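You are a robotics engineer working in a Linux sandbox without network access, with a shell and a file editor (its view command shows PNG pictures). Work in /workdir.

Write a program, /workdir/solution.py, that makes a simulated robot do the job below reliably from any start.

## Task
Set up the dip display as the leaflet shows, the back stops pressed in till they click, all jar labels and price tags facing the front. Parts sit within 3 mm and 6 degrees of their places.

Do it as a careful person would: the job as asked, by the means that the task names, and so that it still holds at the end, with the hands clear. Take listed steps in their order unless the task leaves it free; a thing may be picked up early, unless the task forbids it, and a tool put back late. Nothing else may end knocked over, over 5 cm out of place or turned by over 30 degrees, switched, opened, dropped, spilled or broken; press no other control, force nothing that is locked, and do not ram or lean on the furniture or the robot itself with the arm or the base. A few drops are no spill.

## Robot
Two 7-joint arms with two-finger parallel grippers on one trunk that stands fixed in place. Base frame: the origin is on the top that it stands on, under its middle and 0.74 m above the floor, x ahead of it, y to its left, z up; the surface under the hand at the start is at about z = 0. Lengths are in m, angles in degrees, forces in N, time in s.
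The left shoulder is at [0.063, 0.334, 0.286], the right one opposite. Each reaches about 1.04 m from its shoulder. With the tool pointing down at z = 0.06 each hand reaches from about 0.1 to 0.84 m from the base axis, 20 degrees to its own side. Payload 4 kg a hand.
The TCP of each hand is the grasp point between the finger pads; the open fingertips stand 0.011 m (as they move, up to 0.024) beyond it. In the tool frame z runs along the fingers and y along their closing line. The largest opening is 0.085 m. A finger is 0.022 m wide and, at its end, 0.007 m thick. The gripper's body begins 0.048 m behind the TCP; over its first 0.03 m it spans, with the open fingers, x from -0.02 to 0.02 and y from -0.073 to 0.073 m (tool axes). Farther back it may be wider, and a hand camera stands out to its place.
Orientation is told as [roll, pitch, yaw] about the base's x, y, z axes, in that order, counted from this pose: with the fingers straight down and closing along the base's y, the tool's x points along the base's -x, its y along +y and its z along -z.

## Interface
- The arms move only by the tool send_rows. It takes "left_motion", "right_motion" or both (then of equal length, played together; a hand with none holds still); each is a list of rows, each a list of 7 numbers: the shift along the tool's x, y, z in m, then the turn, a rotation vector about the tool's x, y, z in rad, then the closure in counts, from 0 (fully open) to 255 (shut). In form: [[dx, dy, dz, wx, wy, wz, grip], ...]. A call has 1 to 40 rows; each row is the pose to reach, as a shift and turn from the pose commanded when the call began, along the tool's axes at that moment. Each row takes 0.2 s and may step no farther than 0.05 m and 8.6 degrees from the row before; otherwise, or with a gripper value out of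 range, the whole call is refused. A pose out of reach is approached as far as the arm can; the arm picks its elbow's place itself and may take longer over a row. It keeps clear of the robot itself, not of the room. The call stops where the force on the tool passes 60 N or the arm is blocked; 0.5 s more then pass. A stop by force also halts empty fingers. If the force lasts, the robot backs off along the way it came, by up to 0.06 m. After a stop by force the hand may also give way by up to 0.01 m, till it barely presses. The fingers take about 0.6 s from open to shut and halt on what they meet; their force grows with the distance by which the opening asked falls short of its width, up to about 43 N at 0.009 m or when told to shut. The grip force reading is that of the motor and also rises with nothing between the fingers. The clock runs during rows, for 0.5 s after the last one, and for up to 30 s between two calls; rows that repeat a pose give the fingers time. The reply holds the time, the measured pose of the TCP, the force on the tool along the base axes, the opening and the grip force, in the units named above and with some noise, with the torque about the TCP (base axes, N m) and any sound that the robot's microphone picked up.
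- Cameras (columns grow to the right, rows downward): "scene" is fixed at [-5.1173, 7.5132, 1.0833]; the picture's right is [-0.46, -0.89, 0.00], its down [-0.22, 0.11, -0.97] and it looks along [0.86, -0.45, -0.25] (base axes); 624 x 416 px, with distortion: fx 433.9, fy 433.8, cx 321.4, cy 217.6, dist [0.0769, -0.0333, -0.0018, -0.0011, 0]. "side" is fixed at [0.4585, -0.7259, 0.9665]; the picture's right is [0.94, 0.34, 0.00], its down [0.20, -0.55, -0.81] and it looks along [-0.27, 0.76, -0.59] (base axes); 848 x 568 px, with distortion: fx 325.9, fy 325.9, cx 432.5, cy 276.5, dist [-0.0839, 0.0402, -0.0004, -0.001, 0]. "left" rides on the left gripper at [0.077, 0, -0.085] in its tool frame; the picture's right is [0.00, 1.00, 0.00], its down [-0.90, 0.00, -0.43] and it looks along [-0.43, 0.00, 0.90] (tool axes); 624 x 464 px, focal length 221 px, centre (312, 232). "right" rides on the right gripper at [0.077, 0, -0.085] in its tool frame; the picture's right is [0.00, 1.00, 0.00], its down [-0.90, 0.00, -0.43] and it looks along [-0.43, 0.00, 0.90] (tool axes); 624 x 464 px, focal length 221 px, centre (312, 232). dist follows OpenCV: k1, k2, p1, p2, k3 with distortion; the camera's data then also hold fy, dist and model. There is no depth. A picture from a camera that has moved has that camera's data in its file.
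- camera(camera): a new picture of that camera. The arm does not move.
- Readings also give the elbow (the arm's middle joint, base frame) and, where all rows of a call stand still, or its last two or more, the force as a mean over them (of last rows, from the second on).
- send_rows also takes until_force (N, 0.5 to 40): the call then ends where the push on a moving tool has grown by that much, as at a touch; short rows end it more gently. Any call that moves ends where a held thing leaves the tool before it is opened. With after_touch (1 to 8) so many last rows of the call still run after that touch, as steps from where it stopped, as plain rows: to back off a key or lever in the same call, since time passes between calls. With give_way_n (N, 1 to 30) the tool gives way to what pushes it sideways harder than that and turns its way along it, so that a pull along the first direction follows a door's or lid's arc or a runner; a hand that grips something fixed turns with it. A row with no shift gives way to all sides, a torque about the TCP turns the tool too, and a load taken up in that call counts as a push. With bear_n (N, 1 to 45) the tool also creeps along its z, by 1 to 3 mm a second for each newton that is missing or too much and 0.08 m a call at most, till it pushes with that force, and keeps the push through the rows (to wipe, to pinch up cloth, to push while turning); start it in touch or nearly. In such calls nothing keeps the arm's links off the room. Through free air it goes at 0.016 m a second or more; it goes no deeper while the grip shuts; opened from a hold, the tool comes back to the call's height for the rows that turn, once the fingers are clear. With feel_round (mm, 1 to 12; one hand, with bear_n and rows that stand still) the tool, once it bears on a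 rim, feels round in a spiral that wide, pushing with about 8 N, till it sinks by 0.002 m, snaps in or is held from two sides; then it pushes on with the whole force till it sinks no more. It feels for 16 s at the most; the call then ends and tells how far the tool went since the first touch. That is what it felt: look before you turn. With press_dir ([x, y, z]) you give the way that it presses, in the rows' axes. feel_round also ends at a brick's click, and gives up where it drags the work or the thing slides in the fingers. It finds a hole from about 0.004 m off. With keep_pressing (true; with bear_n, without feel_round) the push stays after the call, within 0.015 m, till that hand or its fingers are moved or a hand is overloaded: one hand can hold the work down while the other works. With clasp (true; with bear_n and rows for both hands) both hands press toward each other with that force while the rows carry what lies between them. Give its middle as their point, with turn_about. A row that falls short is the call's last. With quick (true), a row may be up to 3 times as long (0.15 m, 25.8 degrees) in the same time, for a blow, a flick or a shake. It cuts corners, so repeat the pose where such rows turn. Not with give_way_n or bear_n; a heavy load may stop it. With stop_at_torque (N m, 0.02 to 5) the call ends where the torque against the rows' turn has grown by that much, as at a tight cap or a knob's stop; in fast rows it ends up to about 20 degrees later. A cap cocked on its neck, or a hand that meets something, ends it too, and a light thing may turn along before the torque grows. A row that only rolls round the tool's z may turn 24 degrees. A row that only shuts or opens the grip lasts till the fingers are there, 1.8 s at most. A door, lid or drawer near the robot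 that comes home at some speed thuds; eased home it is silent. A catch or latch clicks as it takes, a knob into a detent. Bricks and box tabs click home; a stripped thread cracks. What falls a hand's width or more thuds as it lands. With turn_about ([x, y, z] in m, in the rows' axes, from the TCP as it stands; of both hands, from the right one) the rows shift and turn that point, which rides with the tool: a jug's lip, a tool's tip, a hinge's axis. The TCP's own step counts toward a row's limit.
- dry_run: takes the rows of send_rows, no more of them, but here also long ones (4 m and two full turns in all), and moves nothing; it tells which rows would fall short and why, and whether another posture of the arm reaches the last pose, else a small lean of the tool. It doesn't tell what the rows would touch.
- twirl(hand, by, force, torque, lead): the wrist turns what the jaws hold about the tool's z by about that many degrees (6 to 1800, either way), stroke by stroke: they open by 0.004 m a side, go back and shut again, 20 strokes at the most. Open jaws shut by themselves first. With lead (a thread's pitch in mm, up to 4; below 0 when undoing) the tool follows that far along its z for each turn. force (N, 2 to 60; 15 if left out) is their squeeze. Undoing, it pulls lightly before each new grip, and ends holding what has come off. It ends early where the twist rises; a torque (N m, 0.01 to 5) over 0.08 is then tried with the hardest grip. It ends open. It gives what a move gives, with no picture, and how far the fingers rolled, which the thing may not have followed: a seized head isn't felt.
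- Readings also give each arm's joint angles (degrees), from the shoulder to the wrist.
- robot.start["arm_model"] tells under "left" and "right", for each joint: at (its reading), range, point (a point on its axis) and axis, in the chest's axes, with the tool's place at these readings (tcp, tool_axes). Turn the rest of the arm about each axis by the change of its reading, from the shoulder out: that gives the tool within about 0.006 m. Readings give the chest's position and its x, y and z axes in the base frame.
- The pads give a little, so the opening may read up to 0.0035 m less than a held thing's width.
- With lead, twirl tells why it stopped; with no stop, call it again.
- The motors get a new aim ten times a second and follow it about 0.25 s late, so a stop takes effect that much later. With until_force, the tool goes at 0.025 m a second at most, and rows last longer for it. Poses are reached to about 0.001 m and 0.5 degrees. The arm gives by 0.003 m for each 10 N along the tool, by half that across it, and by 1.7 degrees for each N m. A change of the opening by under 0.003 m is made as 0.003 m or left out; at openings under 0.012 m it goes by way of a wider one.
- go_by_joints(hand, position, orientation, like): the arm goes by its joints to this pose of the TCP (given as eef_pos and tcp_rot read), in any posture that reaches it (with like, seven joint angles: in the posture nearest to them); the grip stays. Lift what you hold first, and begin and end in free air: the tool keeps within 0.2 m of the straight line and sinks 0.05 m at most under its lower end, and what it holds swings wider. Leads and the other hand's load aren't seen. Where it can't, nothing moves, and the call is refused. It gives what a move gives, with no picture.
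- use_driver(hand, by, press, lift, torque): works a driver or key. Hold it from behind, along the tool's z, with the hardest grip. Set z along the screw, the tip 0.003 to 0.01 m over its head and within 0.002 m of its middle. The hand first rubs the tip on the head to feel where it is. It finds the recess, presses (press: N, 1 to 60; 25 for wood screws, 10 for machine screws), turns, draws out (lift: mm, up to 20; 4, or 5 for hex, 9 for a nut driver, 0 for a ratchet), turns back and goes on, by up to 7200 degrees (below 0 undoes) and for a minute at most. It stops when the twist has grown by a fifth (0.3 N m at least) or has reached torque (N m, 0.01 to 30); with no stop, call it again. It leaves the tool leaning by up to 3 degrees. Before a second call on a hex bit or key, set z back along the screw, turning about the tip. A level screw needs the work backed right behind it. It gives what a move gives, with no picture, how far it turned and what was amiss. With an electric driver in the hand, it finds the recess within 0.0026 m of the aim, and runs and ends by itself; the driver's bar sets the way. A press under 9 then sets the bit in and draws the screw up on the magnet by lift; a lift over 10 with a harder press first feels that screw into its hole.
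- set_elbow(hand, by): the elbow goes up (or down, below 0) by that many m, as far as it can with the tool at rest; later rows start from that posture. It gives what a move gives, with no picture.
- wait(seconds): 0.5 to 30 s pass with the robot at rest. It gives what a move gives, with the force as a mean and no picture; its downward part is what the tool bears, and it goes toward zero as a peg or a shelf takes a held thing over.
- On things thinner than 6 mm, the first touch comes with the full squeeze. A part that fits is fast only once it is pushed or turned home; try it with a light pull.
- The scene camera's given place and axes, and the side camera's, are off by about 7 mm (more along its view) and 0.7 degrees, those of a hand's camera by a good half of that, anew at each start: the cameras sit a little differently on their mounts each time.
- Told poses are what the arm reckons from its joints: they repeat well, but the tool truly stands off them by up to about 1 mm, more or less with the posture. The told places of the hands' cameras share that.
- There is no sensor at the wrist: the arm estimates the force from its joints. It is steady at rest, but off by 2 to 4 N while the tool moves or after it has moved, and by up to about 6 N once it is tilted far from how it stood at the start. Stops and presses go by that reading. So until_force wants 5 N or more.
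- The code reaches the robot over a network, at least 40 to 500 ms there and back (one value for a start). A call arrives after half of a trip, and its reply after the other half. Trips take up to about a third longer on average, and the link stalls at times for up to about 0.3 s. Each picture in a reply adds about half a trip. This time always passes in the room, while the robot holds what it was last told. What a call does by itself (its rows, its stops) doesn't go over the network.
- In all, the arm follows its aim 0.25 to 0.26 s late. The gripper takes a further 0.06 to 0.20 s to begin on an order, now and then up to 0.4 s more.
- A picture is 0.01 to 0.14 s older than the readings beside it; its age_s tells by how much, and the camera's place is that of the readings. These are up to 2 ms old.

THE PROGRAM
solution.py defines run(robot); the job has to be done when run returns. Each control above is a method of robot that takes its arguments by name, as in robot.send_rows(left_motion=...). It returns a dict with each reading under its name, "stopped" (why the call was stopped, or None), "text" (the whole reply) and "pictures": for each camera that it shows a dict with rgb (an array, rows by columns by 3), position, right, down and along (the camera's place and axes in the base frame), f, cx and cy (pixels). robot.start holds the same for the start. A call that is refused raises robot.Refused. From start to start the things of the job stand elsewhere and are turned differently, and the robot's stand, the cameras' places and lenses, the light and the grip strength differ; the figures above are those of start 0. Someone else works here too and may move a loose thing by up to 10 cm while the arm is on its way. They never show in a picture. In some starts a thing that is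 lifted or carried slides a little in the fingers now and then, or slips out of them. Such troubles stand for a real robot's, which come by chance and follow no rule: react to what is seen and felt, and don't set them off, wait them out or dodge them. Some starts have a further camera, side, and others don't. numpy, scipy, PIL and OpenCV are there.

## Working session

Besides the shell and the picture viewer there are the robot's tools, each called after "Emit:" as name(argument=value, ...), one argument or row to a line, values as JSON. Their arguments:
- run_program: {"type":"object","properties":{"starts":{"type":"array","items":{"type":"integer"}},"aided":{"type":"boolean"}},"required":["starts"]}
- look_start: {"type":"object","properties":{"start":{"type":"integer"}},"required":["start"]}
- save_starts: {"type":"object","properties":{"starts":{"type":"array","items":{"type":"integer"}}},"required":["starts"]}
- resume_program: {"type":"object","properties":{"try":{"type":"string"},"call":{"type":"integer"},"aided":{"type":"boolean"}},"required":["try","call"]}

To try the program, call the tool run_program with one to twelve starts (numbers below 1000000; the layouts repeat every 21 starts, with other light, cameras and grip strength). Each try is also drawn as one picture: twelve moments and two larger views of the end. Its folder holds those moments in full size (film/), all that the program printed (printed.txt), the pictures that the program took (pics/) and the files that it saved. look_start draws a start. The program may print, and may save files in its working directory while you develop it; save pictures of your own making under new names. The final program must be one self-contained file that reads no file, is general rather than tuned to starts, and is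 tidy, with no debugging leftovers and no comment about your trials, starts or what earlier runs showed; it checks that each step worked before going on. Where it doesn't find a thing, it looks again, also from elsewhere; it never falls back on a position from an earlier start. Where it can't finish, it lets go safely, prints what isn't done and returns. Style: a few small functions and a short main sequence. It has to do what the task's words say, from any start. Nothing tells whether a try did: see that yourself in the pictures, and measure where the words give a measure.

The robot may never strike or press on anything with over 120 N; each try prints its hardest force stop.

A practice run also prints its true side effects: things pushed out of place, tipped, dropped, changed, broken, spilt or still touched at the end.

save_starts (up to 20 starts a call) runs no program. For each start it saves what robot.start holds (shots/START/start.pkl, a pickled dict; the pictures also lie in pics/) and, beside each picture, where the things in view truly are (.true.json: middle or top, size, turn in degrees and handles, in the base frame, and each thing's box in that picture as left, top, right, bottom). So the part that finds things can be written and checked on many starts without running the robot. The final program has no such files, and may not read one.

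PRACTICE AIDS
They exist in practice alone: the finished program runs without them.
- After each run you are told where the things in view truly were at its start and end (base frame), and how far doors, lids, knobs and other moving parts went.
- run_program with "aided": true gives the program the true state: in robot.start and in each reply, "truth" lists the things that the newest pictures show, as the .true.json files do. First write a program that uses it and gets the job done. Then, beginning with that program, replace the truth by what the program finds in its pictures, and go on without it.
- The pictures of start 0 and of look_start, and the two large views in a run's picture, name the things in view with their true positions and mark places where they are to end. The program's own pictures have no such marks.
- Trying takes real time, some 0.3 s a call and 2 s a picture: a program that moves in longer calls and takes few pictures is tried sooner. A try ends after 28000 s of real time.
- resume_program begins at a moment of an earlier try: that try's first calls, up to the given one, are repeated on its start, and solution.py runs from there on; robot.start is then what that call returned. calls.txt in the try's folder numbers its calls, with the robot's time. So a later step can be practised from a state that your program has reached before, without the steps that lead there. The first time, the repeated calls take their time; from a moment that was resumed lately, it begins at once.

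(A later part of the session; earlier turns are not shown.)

```bash
cd /workdir && cat src/c_see.py
```

```text
# ---------------------------------------------------------------- pictures

CELL = 0.004
LABEL = 80  # a jar's label reaches this many degrees to either side of its front
ROUND = np.array([heading(a) for a in range(360)])


def features(rgb):
    """Log colours in which hue counts for more than brightness."""
    logs = np.log(np.maximum(rgb, 0) + 20)
    return logs - 0.55 * logs.mean(-1, keepdims=True)


class View:
    """One picture of a hand's camera. `blockers` are the robot's parts as they stood then."""

    def __init__(self, picture, arm, blockers):
        axes = np.stack([picture['right'], picture['down'], picture['along']], 1)
        self.told = pose(picture['position'], Rotation.from_matrix(axes).as_matrix())
        self.arm, self.blockers = arm, blockers
        self.f, self.centre = picture['f'], np.array([picture['cx'], picture['cy']]) - 0.5
        self.rgb = cv2.GaussianBlur(picture['rgb'].astype(np.float32), (0, 0), 0.6)
        self.size = np.array(self.rgb.shape[1::-1])

    @property
    def pose(self):
        return self.told @ self.arm.mount

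    def pixels(self, points):
        local = apply(inv(self.pose), points)
        return local[..., :2] / np.maximum(local[..., 2:], 1e-4) * self.f + self.centre

    def rays(self, pixels):
        flat = (pixels - self.centre) / self.f
        return unit(np.c_[flat, np.ones(len(flat))] @ self.pose[:3, :3].T)

    def inside(self, pixels, rim=3):
        return ((pixels > rim) & (pixels < self.size - 1 - rim)).all(-1)

    def colours(self, pixels):
        """The white-balanced colours at a grid of pixels."""
        grid = pixels.astype(np.float32)
        return self.arm.gain * cv2.remap(self.rgb, grid[..., 0], grid[..., 1], cv2.INTER_CUBIC,
                                         borderMode=cv2.BORDER_REPLICATE)

    def unblocked(self):
        grid = np.stack(np.meshgrid(*(np.arange(n // 8) * 8 + 3.5 for n in self.size)), -1)
        free = Scene(self.blockers).cast(self.pose[:3, 3], self.rays(grid.reshape(-1, 2)))[1] < 0
        return cv2.erode(free.reshape(grid.shape[:2]).astype(np.uint8), np.ones((2, 2))) > 0

    def shows(self, pixels):
        """Which pixels lie in the picture and are not hidden by the robot."""
        cells = np.clip(pixels, 0, self.size - 1).astype(int) // 8
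        return self.inside(pixels) & self.unblocked[cells[..., 1], cells[..., 0]]


def grid_over(low, high, step):
    xs, ys = (np.arange(a, b + step / 2, step) for a, b in zip(low, high))
    return np.stack(np.meshgrid(xs, ys, [0.], indexing='ij'), -1)[:, :, 0]


def white_balance(arm, views):
    """Scale the camera's colours so that the bare table between the arms has its known tint."""
    pixels = [v.pixels(grid_over((0.1, -0.3), (0.4, 0.3), 0.01)) for v in views]
    seen = np.vstack([v.colours(p)[v.shows(p)] for v, p in zip(views, pixels)])
    logs = features(seen)
    crowd = (np.linalg.norm(logs[:, None] - logs[::10], axis=2) < 0.04).sum(1)
    arm.gain = arm.gain * TINTS['table'] / np.median(seen[np.linalg.norm(logs - logs[crowd.argmax()], axis=1) < 0.08], 0)


def layers(bodies, ground):
    """Bodies seen from straight above: the height, colour features and places of each patch of one colour."""
    scene = Scene(bodies)
    places = grid_over(scene.low.min(0)[:2] - 0.01, scene.high.max(0)[:2] + 0.01, 0.001).reshape(-1, 3)
    rays = unit(places - Z * 100)
    depth, _, tints = Scene(bodies + [ground]).cast(Z * 100, rays)
    keys = np.c_[((100 + depth * rays[:, 2]) / 0.005).round(), (tints / 25).round()]
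    out = []
    for key in np.unique(keys[np.isfinite(keys).all(1)], axis=0):
        own = (keys == key).all(1)
        if own.sum() > 80:
            out.append((key[0] * 0.005, features(tints[own].mean(0)), places[own]))
    return out


def search(views, bodies, low, high, yaws, ground=TABLE):
    """Slide and turn bodies over a region; the (match, pose) of the best places, the best first."""
    grid, patches, maps = grid_over(low, high, CELL), layers(bodies, ground), {}
    for height in {p[0] for p in patches}:
        maps[height] = np.zeros((*grid.shape[:2], 5), np.float32)
        for view in views:
            pixels, sight = view.pixels(grid + Z * height), view.pose[:3, 3] - grid
            logs, weight = features(view.colours(pixels)), view.shows(pixels) * unit(sight)[..., 2] ** 4
            maps[height] += weight[..., None] * np.dstack([logs, (logs ** 2).sum(-1), np.ones(grid.shape[:2])])
    reach = int(max(np.linalg.norm(p[2], axis=1).max() for p in patches) / CELL) + 1
    bins = (np.arange(-reach, reach + 2) - 0.5) * CELL
    shares = np.array([len(p[2]) ** 0.5 for p in patches])
    tints, matches = np.array([p[1] for p in patches]), []
    for yaw in yaws:
        kernels = [np.histogram2d(*apply(pose(turn=Z * yaw), p[2])[:, :2].T, (bins, bins))[0] / len(p[2]) for p in patches]
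        sums = np.array([share / shares.sum() * cv2.filter2D(maps[p[0]], -1, k, borderType=cv2.BORDER_CONSTANT)
                         for p, k, share in zip(patches, kernels, shares)])
        count = sums[..., 4].sum(0).clip(0.01)
        sums /= count[..., None]
        seen, wanted = sums[..., :3].sum(0), np.tensordot(sums[..., 4], tints, (0, 0))
        together = np.einsum('lxyc,lc->xy', sums[..., :3], tints) - (seen * wanted).sum(-1)
        spread = (sums[..., 3].sum(0) + np.tensordot(sums[..., 4], (tints ** 2).sum(1), (0, 0))
                  - (seen ** 2).sum(-1) - (wanted ** 2).sum(-1))
        trust = (count - 0.01) / (count + 0.04)
        matches.append(2 * together / (spread.clip(1e-3) + ((seen - wanted) ** 2).sum(-1)) * trust)
    best, turn = np.max(matches, 0), np.argmax(matches, 0)
    peaks = np.argwhere((best == maximum_filter(best, 11)) & (best > 0.1))
    return sorted(((best[i, j], pose(grid[i, j], Z * yaws[turn[i, j]])) for i, j in peaks), key=lambda p: -p[0])[:40]


class Edges:
    """The edges that some bodies should show in a view, and where the picture has them."""

    def __init__(self, view, bodies, others, reach):
        scene, eye = Scene(bodies + others + view.blockers), view.pose[:3, 3]
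        rows = []
        for i, (solid, body) in enumerate(zip(scene.solids, scene.owners)):
            if solid.crisp and body in bodies:
                planes = scene.planes[i][solid.faces]
                front = planes[..., :3] @ eye + planes[..., 3] > 0
                sharp = (planes[:, 0, :3] * planes[:, 1, :3]).sum(1) < 0.8
                keep = front.any(1) & (sharp | ~front.all(1))
                rows.append(np.c_[apply(body.pose, solid.points), solid.along @ body.pose[:3, :3].T,
                                  np.full(len(keep), i)][keep])
        rows = np.vstack(rows)
        rows = rows[view.inside(view.pixels(rows[:, :3]), 5)]
        sight = rows[:, :3] - eye
        rows = rows[scene.cast(eye, unit(sight), rows[:, 6].astype(int))[0] > np.linalg.norm(sight, axis=1) - MM]
        pixels = view.pixels(rows[:, :3])
        across = unit((view.pixels(rows[:, :3] + rows[:, 3:6] * 1e-4) - pixels) @ [[0, 1], [-1, 0]] + 1e-12)
        sides = [scene.cast(eye, view.rays(pixels + s * across))[2] for s in (-1, 1, -3.5, 3.5)]
        step = sides[1] - sides[0]
        keep = (np.linalg.norm(step, axis=1) > 35) & np.isfinite(sides[2] + sides[3]).all(1)
        self.view, self.points, self.across, self.expected = view, rows[keep, :3], across[keep], keep.sum()
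        self.found, self.strong = pixels[keep], np.zeros(self.expected, bool)
        if self.expected:
            self.trace(step[keep], reach)

    def trace(self, step, reach):
        """Look across each edge for the expected step in colour, the nearer the better."""
        offsets = np.arange(-reach - 1, reach + 1.01, 0.5)
        colours = self.view.colours(self.found[:, None] + offsets[:, None] * self.across[:, None])
        slope = colours[:, 2:] - colours[:, :-2]
        rise = (slope * unit(step)[:, None]).sum(-1)
        rise -= 0.5 * np.linalg.norm(slope - rise[..., None] * unit(step)[:, None], axis=-1)
        peaked = (rise[:, 1:-1] >= rise[:, :-2]) & (rise[:, 1:-1] >= rise[:, 2:])
        size = np.linalg.norm(step, axis=1)
        worth = peaked * np.minimum(rise[:, 1:-1], 0.4 * size[:, None]) * (1 - 0.5 * (offsets[2:-2] / reach) ** 2)
        k, i = worth.argmax(1) + 1, np.arange(len(step))
        before, top, after = rise[i, k - 1], rise[i, k], rise[i, k + 1]
        offset = offsets[k + 1] + 0.25 * (before - after) / np.minimum(before - 2 * top + after, -1e-6)
        self.strong = worth.max(1) > np.maximum(0.06 * size, 3)
        self.found = self.found + (self.strong * offset)[:, None] * self.across

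    def misses(self, change=np.eye(4)):
        return ((self.view.pixels(apply(change, self.points)) - self.found) * self.across).sum(1)[self.strong]


def match(views, bodies, others):
    """The share of the bodies' edges that the views show in their places, and how many there should be."""
    edges = [Edges(v, bodies, others, 2) for v in views]
    expected = sum(e.expected for e in edges)
    return sum((np.abs(e.misses()) < 1).sum() for e in edges) / max(expected, 1), expected


def clarity(view, bodies, others):
    """How much of some bodies a view shows, and how near."""
    return match([view], bodies, others)[1] / np.linalg.norm(view.pose[:3, 3] - bodies[0].pose[:3, 3]) ** 2


def colour_of(views, body, others):
    """Which of the lanes' colours the top of a jar or a tag has."""
    top, scene, hue = apply(body.pose, Z * (body.solids[0].corners[:, 2].max() - 0.002)), Scene(others), np.zeros(3)
    for view in views:
        sight, pixel = top - view.pose[:3, 3], view.pixels(top[None, None])
        if view.shows(pixel) and scene.cast(view.pose[:3, 3], unit(sight)[None])[0] > np.linalg.norm(sight):
            hue += np.log(view.colours(pixel)[0, 0].clip(1)) / (sight @ sight)
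    return max(LANES, key=lambda c: unit(np.log(TINTS[c]) - np.log(TINTS[c]).mean()) @ hue)


def solve(misses, so_far, spread):
    """The change that makes the misses least, outliers aside, while the whole change keeps to its prior spread."""
    def residuals(x):
        miss = misses(x * spread)
        return np.r_[np.sign(miss) * np.sqrt(np.log1p(miss ** 2)), so_far / spread + x]

    return spread * least_squares(residuals, np.zeros(len(spread)), max_nfev=12, xtol=1e-3, ftol=1e-3).x


def spreads(shift, turn):
    """Six prior spreads from mm and degrees, each one number or three."""
    return np.r_[np.ones(3) * shift * MM, np.radians(np.ones(3) * turn)] + 1e-7


def fit(views, bodies, others, spread, reaches=(5, 3, 2), axes=None):
    """Move bodies as one till their edges lie on those of the views. `spread` counts along `axes`."""
    axes = pose(bodies[0].pose[:3, 3]) if axes is None else axes
    total = np.zeros(6)
    for reach in reaches:
        edges = [Edges(v, bodies, others, reach) for v in views]

        def change(six):
            return axes @ untwist(total + six) @ inv(untwist(total)) @ inv(axes)

        six = solve(lambda x: np.concatenate([e.misses(change(x)) for e in edges]) / (0.25 * reach), total, spread)
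        for body in bodies:
            body.pose = change(six) @ body.pose
        total += six
    return match(views, bodies, others)


def calibrate(arms, views, base, others):
    """Find how each camera sits on its hand, and the base's place with that, from views of the base."""
    spread = np.r_[spreads(4, 0.5), spreads(4, 0.5), spreads((5, 5, 0), (0, 0, 2))]
    for reach in (9, 6, 4, 3, 2, 2):
        edges = [Edges(v, [base], others, reach) for v in views]
        mounts, place = np.concatenate([twist(arm.mount) for arm in arms]), base.pose

        def misses(x):
            for arm, six in zip(arms, (mounts + x[:12]).reshape(2, 6)):
                arm.mount = untwist(six)
            base.pose = place @ untwist(x[12:])
            return np.concatenate([e.misses(base.pose @ inv(place)) for e in edges]) / (0.25 * reach)

        misses(solve(misses, np.r_[mounts, np.zeros(6)], spread))
    return min(match([v for v in views if v.arm is arm], [base], others)[0] for arm in arms)


def legibility(eye, jar, things, some=np.s_[:]):
    """Points on a jar's wall, by height and degree; how squarely an eye faces each, and how well it sees it."""
    wall = ROUND * 0.027 + np.arange(18, 44, 2)[:, None, None] * MM * Z
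    points, normals = apply(jar.pose, wall[some]), unit(wall[some] * [1, 1, 0]) @ jar.pose[:3, :3].T
    far = np.linalg.norm(eye - points, axis=2)
    facing = ((eye - points) * normals).sum(-1) / far
    weight = ((facing - 0.33) / 0.3).clip(0, 1) * (0.25 / far) ** 2
    weight[weight > 0] *= things.cast(eye, unit(points - eye)[weight > 0])[0] > far[weight > 0]
    return points, facing, weight


def label_profile(view, jar, others):
    """For each degree round a jar: how pale a view shows it and how sharply that changes, each with its weight."""
    points, facing, weight = legibility(view.pose[:3, 3], jar, Scene(others))
    free = (weight > 0) & view.shows(view.pixels(points))
    weight *= cv2.erode(np.tile(free, 3).astype(np.uint8), np.ones((3, 7)))[:, 360:720]
    blue = np.log(view.colours(view.pixels(points))[..., 2].clip(0) + 20) + facing  # glass is paler at a slant
    pale = np.sort(blue * (weight > 0), 0)[-2]
    weight = weight.mean(0) * ((weight > 0).sum(0) > 2)
    step = sum(np.roll(pale, -k) - np.roll(pale, k) for k in (3, 4)) / 2
    both = np.minimum(np.roll(weight, 4), np.roll(weight, -4))
    return np.array([((pale - 5.3) / 0.3).clip(-1, 1) * weight, weight, step * both, both, 0 * both])


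def read_label(jar):
    """Turn a jar's pose to its label as seen so far; the odds of each turn, in degrees, that may remain."""
    pale, weight, step, both, belief = jar.label
    covered = np.abs((np.arange(360) - np.arange(360)[:, None]) % 360 - 180) < LABEL
    score = belief + 0.4 * covered @ (pale / (weight + 0.3))
    for side in (-1, 1):
        score += 25 * np.roll((np.minimum(-side * step, 0.9 * both) - 0.25 * both) / (both + 0.15), 180 - side * LABEL)
    turn = score.argmax()
    jar.pose, jar.label = jar.pose @ pose(turn=Z * turn), np.roll(jar.label, -turn, 1)
    odds = np.roll(np.exp(score - score.max()), -turn)
    return odds / odds.sum()
```

```bash
cd /workdir && cat src/d_plan.py
```

```text
# ---------------------------------------------------------------- grasps

# Ways to pinch each kind: closing axis, width, points between the pads, their distance from the fingertips, cost.
PINCHES = dict(
    divider=[(Y, 4, [(0, 0, 32)], 10, 0), (Y, 4, [(x, 0, 34) for x in (-30, 30)], 10, 1),
             (Y, 4, [(x, 0, 34) for x in (-55, 55)], 10, 2.5), (Z, 40, [(x, 0, 32) for x in (-28, 0, 28)], 1, 2)],
    fence=[(X, 4, [(0, 0, 26)], 9, 0), (X, 4, [(0, y, 28) for y in (0, -68, 68)], 8, 2.5),
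           (Z, 34, [(0, y, 17) for y in (-45, 0, 45)], 1, 2)],
    stop=[(Y, 12, [(1, 0, 36)], 10, 0), (Y, 12, [(4, 0, 32), (2, 0, 42), (7, 0, 34)], 8, 1),
          (Y, 44, [(-14.5, 0, 45), (-14.5, 0, 57)], 0.5, 4), (X, 3, [(-14.5, y, 52) for y in (-20, 20)], 8, 3),
          (X, 3, [(-14.5, y, 57) for y in (-22, 22)], 5, 4)],
    tag=[(X, 9, [(0, 0, 28)], 9, 0), (X, 9, [(0, 0, 36)], 6, 0.5), (X, 9, [(0, y, 36) for y in (-12, 12)], 6, 1),
         (X, 9, [(0, y, 36) for y in (-22, 22)], 6, 1.5), (Y, 56, [(0, 0, 32), (0, 0, 34), (1.5, 0, 34)], 2, 1.5),
         *[(heading(a), 56, [(0.5, 0, 36), (1.5, 0, 38)], 2, 3) for a in (85, 95)], (Y, 56, [(x, 0, 26) for x in (-2.5, 2.5)], 0.5, 4),
         (Z, 42, [(x, 0, 21) for x in (-2.5, 2.5)], 0.5, 4)],
    flag=[(X, 4, [(0, 0, 130)], 10, 0), (X, 4, [(0, y, 135) for y in (-25, 25)], 10, 2),
          (Y, 12, [(0, 0, z) for z in (50, 75)], 1, 3)],
    jar=[(heading(a), w, [(0, 0, z)], depth, cost) for a in range(0, 180, 15)
         for w, z, depth, cost in ((46, 67, 6.5, 0), (54, 35, 10, 3))])
# Points on top of each kind, where the shut fingertips press it home.
TOPS = dict(divider=[(0, 0, 52)], fence=[(0, 0, 34)], stop=[(1, 0, 54)], tag=[(0, y, 42) for y in (0, -20, 20)])
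TWO_FACED = ('divider', 'fence', 'flag')
BACK = 0.045


def opening(width):
    """How wide the fingers open round a part."""
    return width + (0.005 if width > 0.055 else 0.010 if width > 0.005 else 0.012)


class Grasp:
    """A tool pose in a part's frame, with the width between the fingers."""

    def __init__(self, where, width, cost):
        self.pose, self.width, self.cost = where, width, cost

    def hand(self, opened=True):
        return bare_hand(round((opening(self.width) if opened else self.width) / MM))


@functools.cache
def grasps(kind):
    out = []
    for closing, width, points, depth, cost in PINCHES[kind]:
        for point, lean, side in itertools.product(points, range(4, 360, 5) if kind == 'tag' else range(0, 360, 10), (-1, 1)):
            along = apply(pose(turn=closing * lean), X if closing[2] else -Z)
            place = np.array(point) * MM + along * (depth * MM - tip(width * MM))
            out.append(Grasp(frame(place, along, side * closing), width * MM, cost))
    return out


@functools.cache
def presses(kind):
    leans = [Z * 0] + [heading(a) * lean for a in range(0, 360, 45) for lean in (12, 24, 34)]
    return np.array([pose(np.array(point) * MM, lean) @ pose(Z * tip(0), Z * yaw) @ pose(turn=DOWN)
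                     for point, lean, yaw in itertools.product(TOPS[kind], leans, range(0, 360, 45))])


def backed(tool, by=BACK):
    return shifted(tool, -by * tool[:3, 2])


def effort(arm, tools):
    """The cost of tool poses, as far as the arm goes."""
    lean = np.degrees(np.arccos((-tools[..., 2, 2]).clip(-1, 1)))
    return np.where(lean > 72, np.inf, (lean / 25) ** 2 + 2 * arm.strain(tools))


@functools.lru_cache(50000)
def tightness(arm, grasp, part, scene):
    """The cost of the narrowest gap while the hand comes to a part or leaves it; inf if it can't."""
    tool = part.pose @ grasp.pose
    high = shifted(tool, Z * 0.09 - (0.03 * tool[:3, 2] * [1, 1, 0] if part.kind == 'tag' else 0))
    hovers = backed(tool), shifted(tool, Z * 0.03), high
    if arm.strain(np.array(hovers)).max() == np.inf or not arm.links_clear(tool, scene):
        return np.inf
    opened = [backed(tool, by) for by in (0, 0.015, 0.03, BACK)] + [shifted(hovers[0], Z * 0.04)]
    itself = Scene([part])
    ways = ([(scene, grasp.hand(), p) for p in opened] + [(scene, grasp.hand(False), p) for p in hovers[1:]]
            + [(itself, grasp.hand(), p) for p in opened[:2]])
    least = 0.005
    for others, hand, place in ways:
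        gap = others.clearance(hand, place, least)
        least = least if others is itself and gap > MM else gap
        if least < -0.002:
            return np.inf
    return 2 * (1 - least / 0.005) ** 2 + 10 * max(0, 1 - least / 0.0015)


def best_grasp(room, scene, start, end, limit):
    """The best (cost, arm, grasp) for a part that stands as at `start` and then as at `end`, if under a limit."""
    options, rough = grasps(start.kind), []
    poses = np.array([g.pose for g in options])
    for arm in room.arms:
        costs = [g.cost + arm.idle for g in options] + effort(arm, start.pose @ poses) + effort(arm, end.pose @ poses)
        rough += [(costs[k], arm, options[k]) for k in np.flatnonzero(costs < limit) if (arm, options[k]) not in room.banned]
    best = limit, None, None
    for cost, arm, grasp in sorted(rough, key=lambda option: option[0]):
        for part in (end, start):
            cost += tightness(arm, grasp, part, scene) if cost < best[0] else 0
        best = (cost, arm, grasp) if cost < best[0] else best
    return best if best[1] else (np.inf, None, None)


def releases(part, seat):
    """The (cost, part as it is let go) for a seat. A tag may be tipped forward in its slot, for room, and drop home."""
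    if part.kind in TWO_FACED:
        return [(0, part.at(seat)), (4, part.at(seat @ pose(turn=Z * 180)))]
    if part.kind != 'tag' or seat[2, 3] < 2 * MM or not part.at(seat).upright:
        return [(0, part.at(seat))]
    mouth = pose(Z * 0.01)
    return [(0.4 * k, part.at(seat @ mouth @ pose(turn=-Y * tipped) @ inv(mouth) @ pose(Z * short * MM)))
            for k, (tipped, short) in enumerate(((0, 0), (0, 4), (3, 2), (0, 6.5), (6, 4), (1, 6.5), (-1, 6.5), (-2, 6.5)))]


def stands(part, room):
    """The (cost, pose) of places where a part can be left for a new grip: free seats, or the bare table."""
    seats = [(3, seat) for seat in room.free_seats(part) if part.kind != 'jar']
    if part.kind not in ('jar', 'tag'):
        return seats
    if part.upright:
        yaws = (0, -60, 60) if part.kind == 'tag' else (0, 120, -120)
        return seats + [(6, pose(spot, Z * yaw)) for spot in room.free_spots(part) for yaw in yaws]
    rests = [rest for rest in part.rests() if rest[2, 2] > part.pose[2, 2] + 0.5]
    return [(-20 * rest[2, 2], pose(spot, Z * yaw) @ rest) for rest in rests for spot in room.free_spots(part)
            for yaw in range(0, 360, 30)]


Move = collections.namedtuple('Move', 'cost part arm grasp seat', defaults=[None] * 4)


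def next_move(room, part, goal):
    """The best move toward a goal: there at once, or to a stand on the way. A fallen jar or tag is first set up."""
    def hop(start, k, limit):
        move = Move(np.inf)
        for extra, end in ends[k]:
            cost, arm, grasp = best_grasp(room, scene, start, end, min(limit, move.cost) - extra)
            move = Move(cost + extra, part, arm, grasp, seats[k][1]) if arm else move
        return move

    scene, here, seats = room.scene(part), part.at(part.pose), [(0, goal)] + stands(part, room)
    ends, fallen = [releases(part, seat) for _, seat in seats], part.kind in ('jar', 'tag') and not part.upright
    best = Move(np.inf) if fallen else hop(here, 0, np.inf)
    for k, (extra, stand) in list(enumerate(seats))[1:] if best.cost > 9 else ():
        first = hop(here, k, best.cost - extra)
        if first.arm:
            cost = first.cost + extra + (0 if fallen else hop(part.at(stand), 0, best.cost - extra - first.cost).cost)
            best = first._replace(cost=cost) if cost < best.cost else best
    return best


def ways_in(room, arm, seat):
    """The poses in which the held part can be let go over a seat, gripped as it is now; the best first."""
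    grasp, scene = Grasp(arm.grasp, arm.width, 0), room.scene(arm.held)
    costs = {end: extra + effort(arm, end.pose @ arm.grasp) + tightness(arm, grasp, end, scene)
             + apart(arm.pose, end.pose @ arm.grasp)[1] / 90 for extra, end in releases(arm.held, seat)}
    ends = [end.pose for end in sorted(costs, key=costs.get) if costs[end] < np.inf]
    if not ends:
        raise Trouble(f'there is no room to set down the {arm.held}')
    return [end for end in ends if apart(end, ends[0])[1] < 90]


def best_press(room, part):
    """The arm, and the tool pose in the part's frame, with which shut fingertips best touch its top."""
    scene, itself, hand, tops = room.scene(part), Scene([part]), bare_hand(0), part.pose @ presses(part.kind)
    options = [(cost + arm.idle, arm, top) for arm in room.arms for cost, top in zip(effort(arm, tops), tops)]
    best = np.inf, None, None
    for cost, arm, top in sorted(options, key=lambda option: option[0]):
        if cost < min(best[0], 6):
            tools = [shifted(top, Z * h) for h in np.arange(0, 0.008, 0.0005)]
            tool = next((t for t in tools if itself.clearance(hand, t, MM) > -0.0002), None)
            ways = [] if tool is None else [shifted(tool, Z * h) for h in (-0.003, 0.015, 0.03)]
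            gap = min((scene.clearance(hand, t, 0.005) * (arm.strain(t) < np.inf) for t in ways), default=0)
            cost += 4 * (1 - gap / 0.005) if gap > MM else np.inf
            best = (cost, arm, inv(part.pose) @ tool) if cost < best[0] else best
    if not best[1]:
        raise Trouble(f'no hand can press the {part}')
    return best[1:]


def viewpoint(arm, target, far, scene, dislike):
    """The best (cost, arm, tool pose) for seeing a point from about this far; `dislike` rates a camera pose."""
    options = []
    leans = [Z * 0] + [heading(a) * 25 for a in range(0, 360, 90)]
    for yaw, lean, slant, more in itertools.product(range(0, 360, 20), leans, (0, 20, 45), (0, 0.04, 0.08)):
        turn = pose(turn=lean) @ pose(turn=Z * yaw) @ pose(turn=DOWN)
        tool = shifted(turn, target - apply(turn, LENS[:3, 3] + (far + more) * apply(pose(turn=-Y * slant), Z)))
        if (strain := arm.strain(tool)) < np.inf:
            options.append((2 * strain + dislike(tool @ LENS) + 15 * more + apart(arm.pose, tool)[1] / 120, tool))
    hand = bare_hand(round(WIDEST / MM))
    for cost, tool in sorted(options, key=lambda option: option[0]):
        eye = apply(tool, LENS[:3, 3])
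        if (scene.clearance(hand, tool) > 0.018 and arm.links_clear(tool, scene)
                and scene.distance(np.linspace(eye, target, 12)[:6], 0.01) > 0):
            return cost, arm, tool
    return np.inf, arm, None
```

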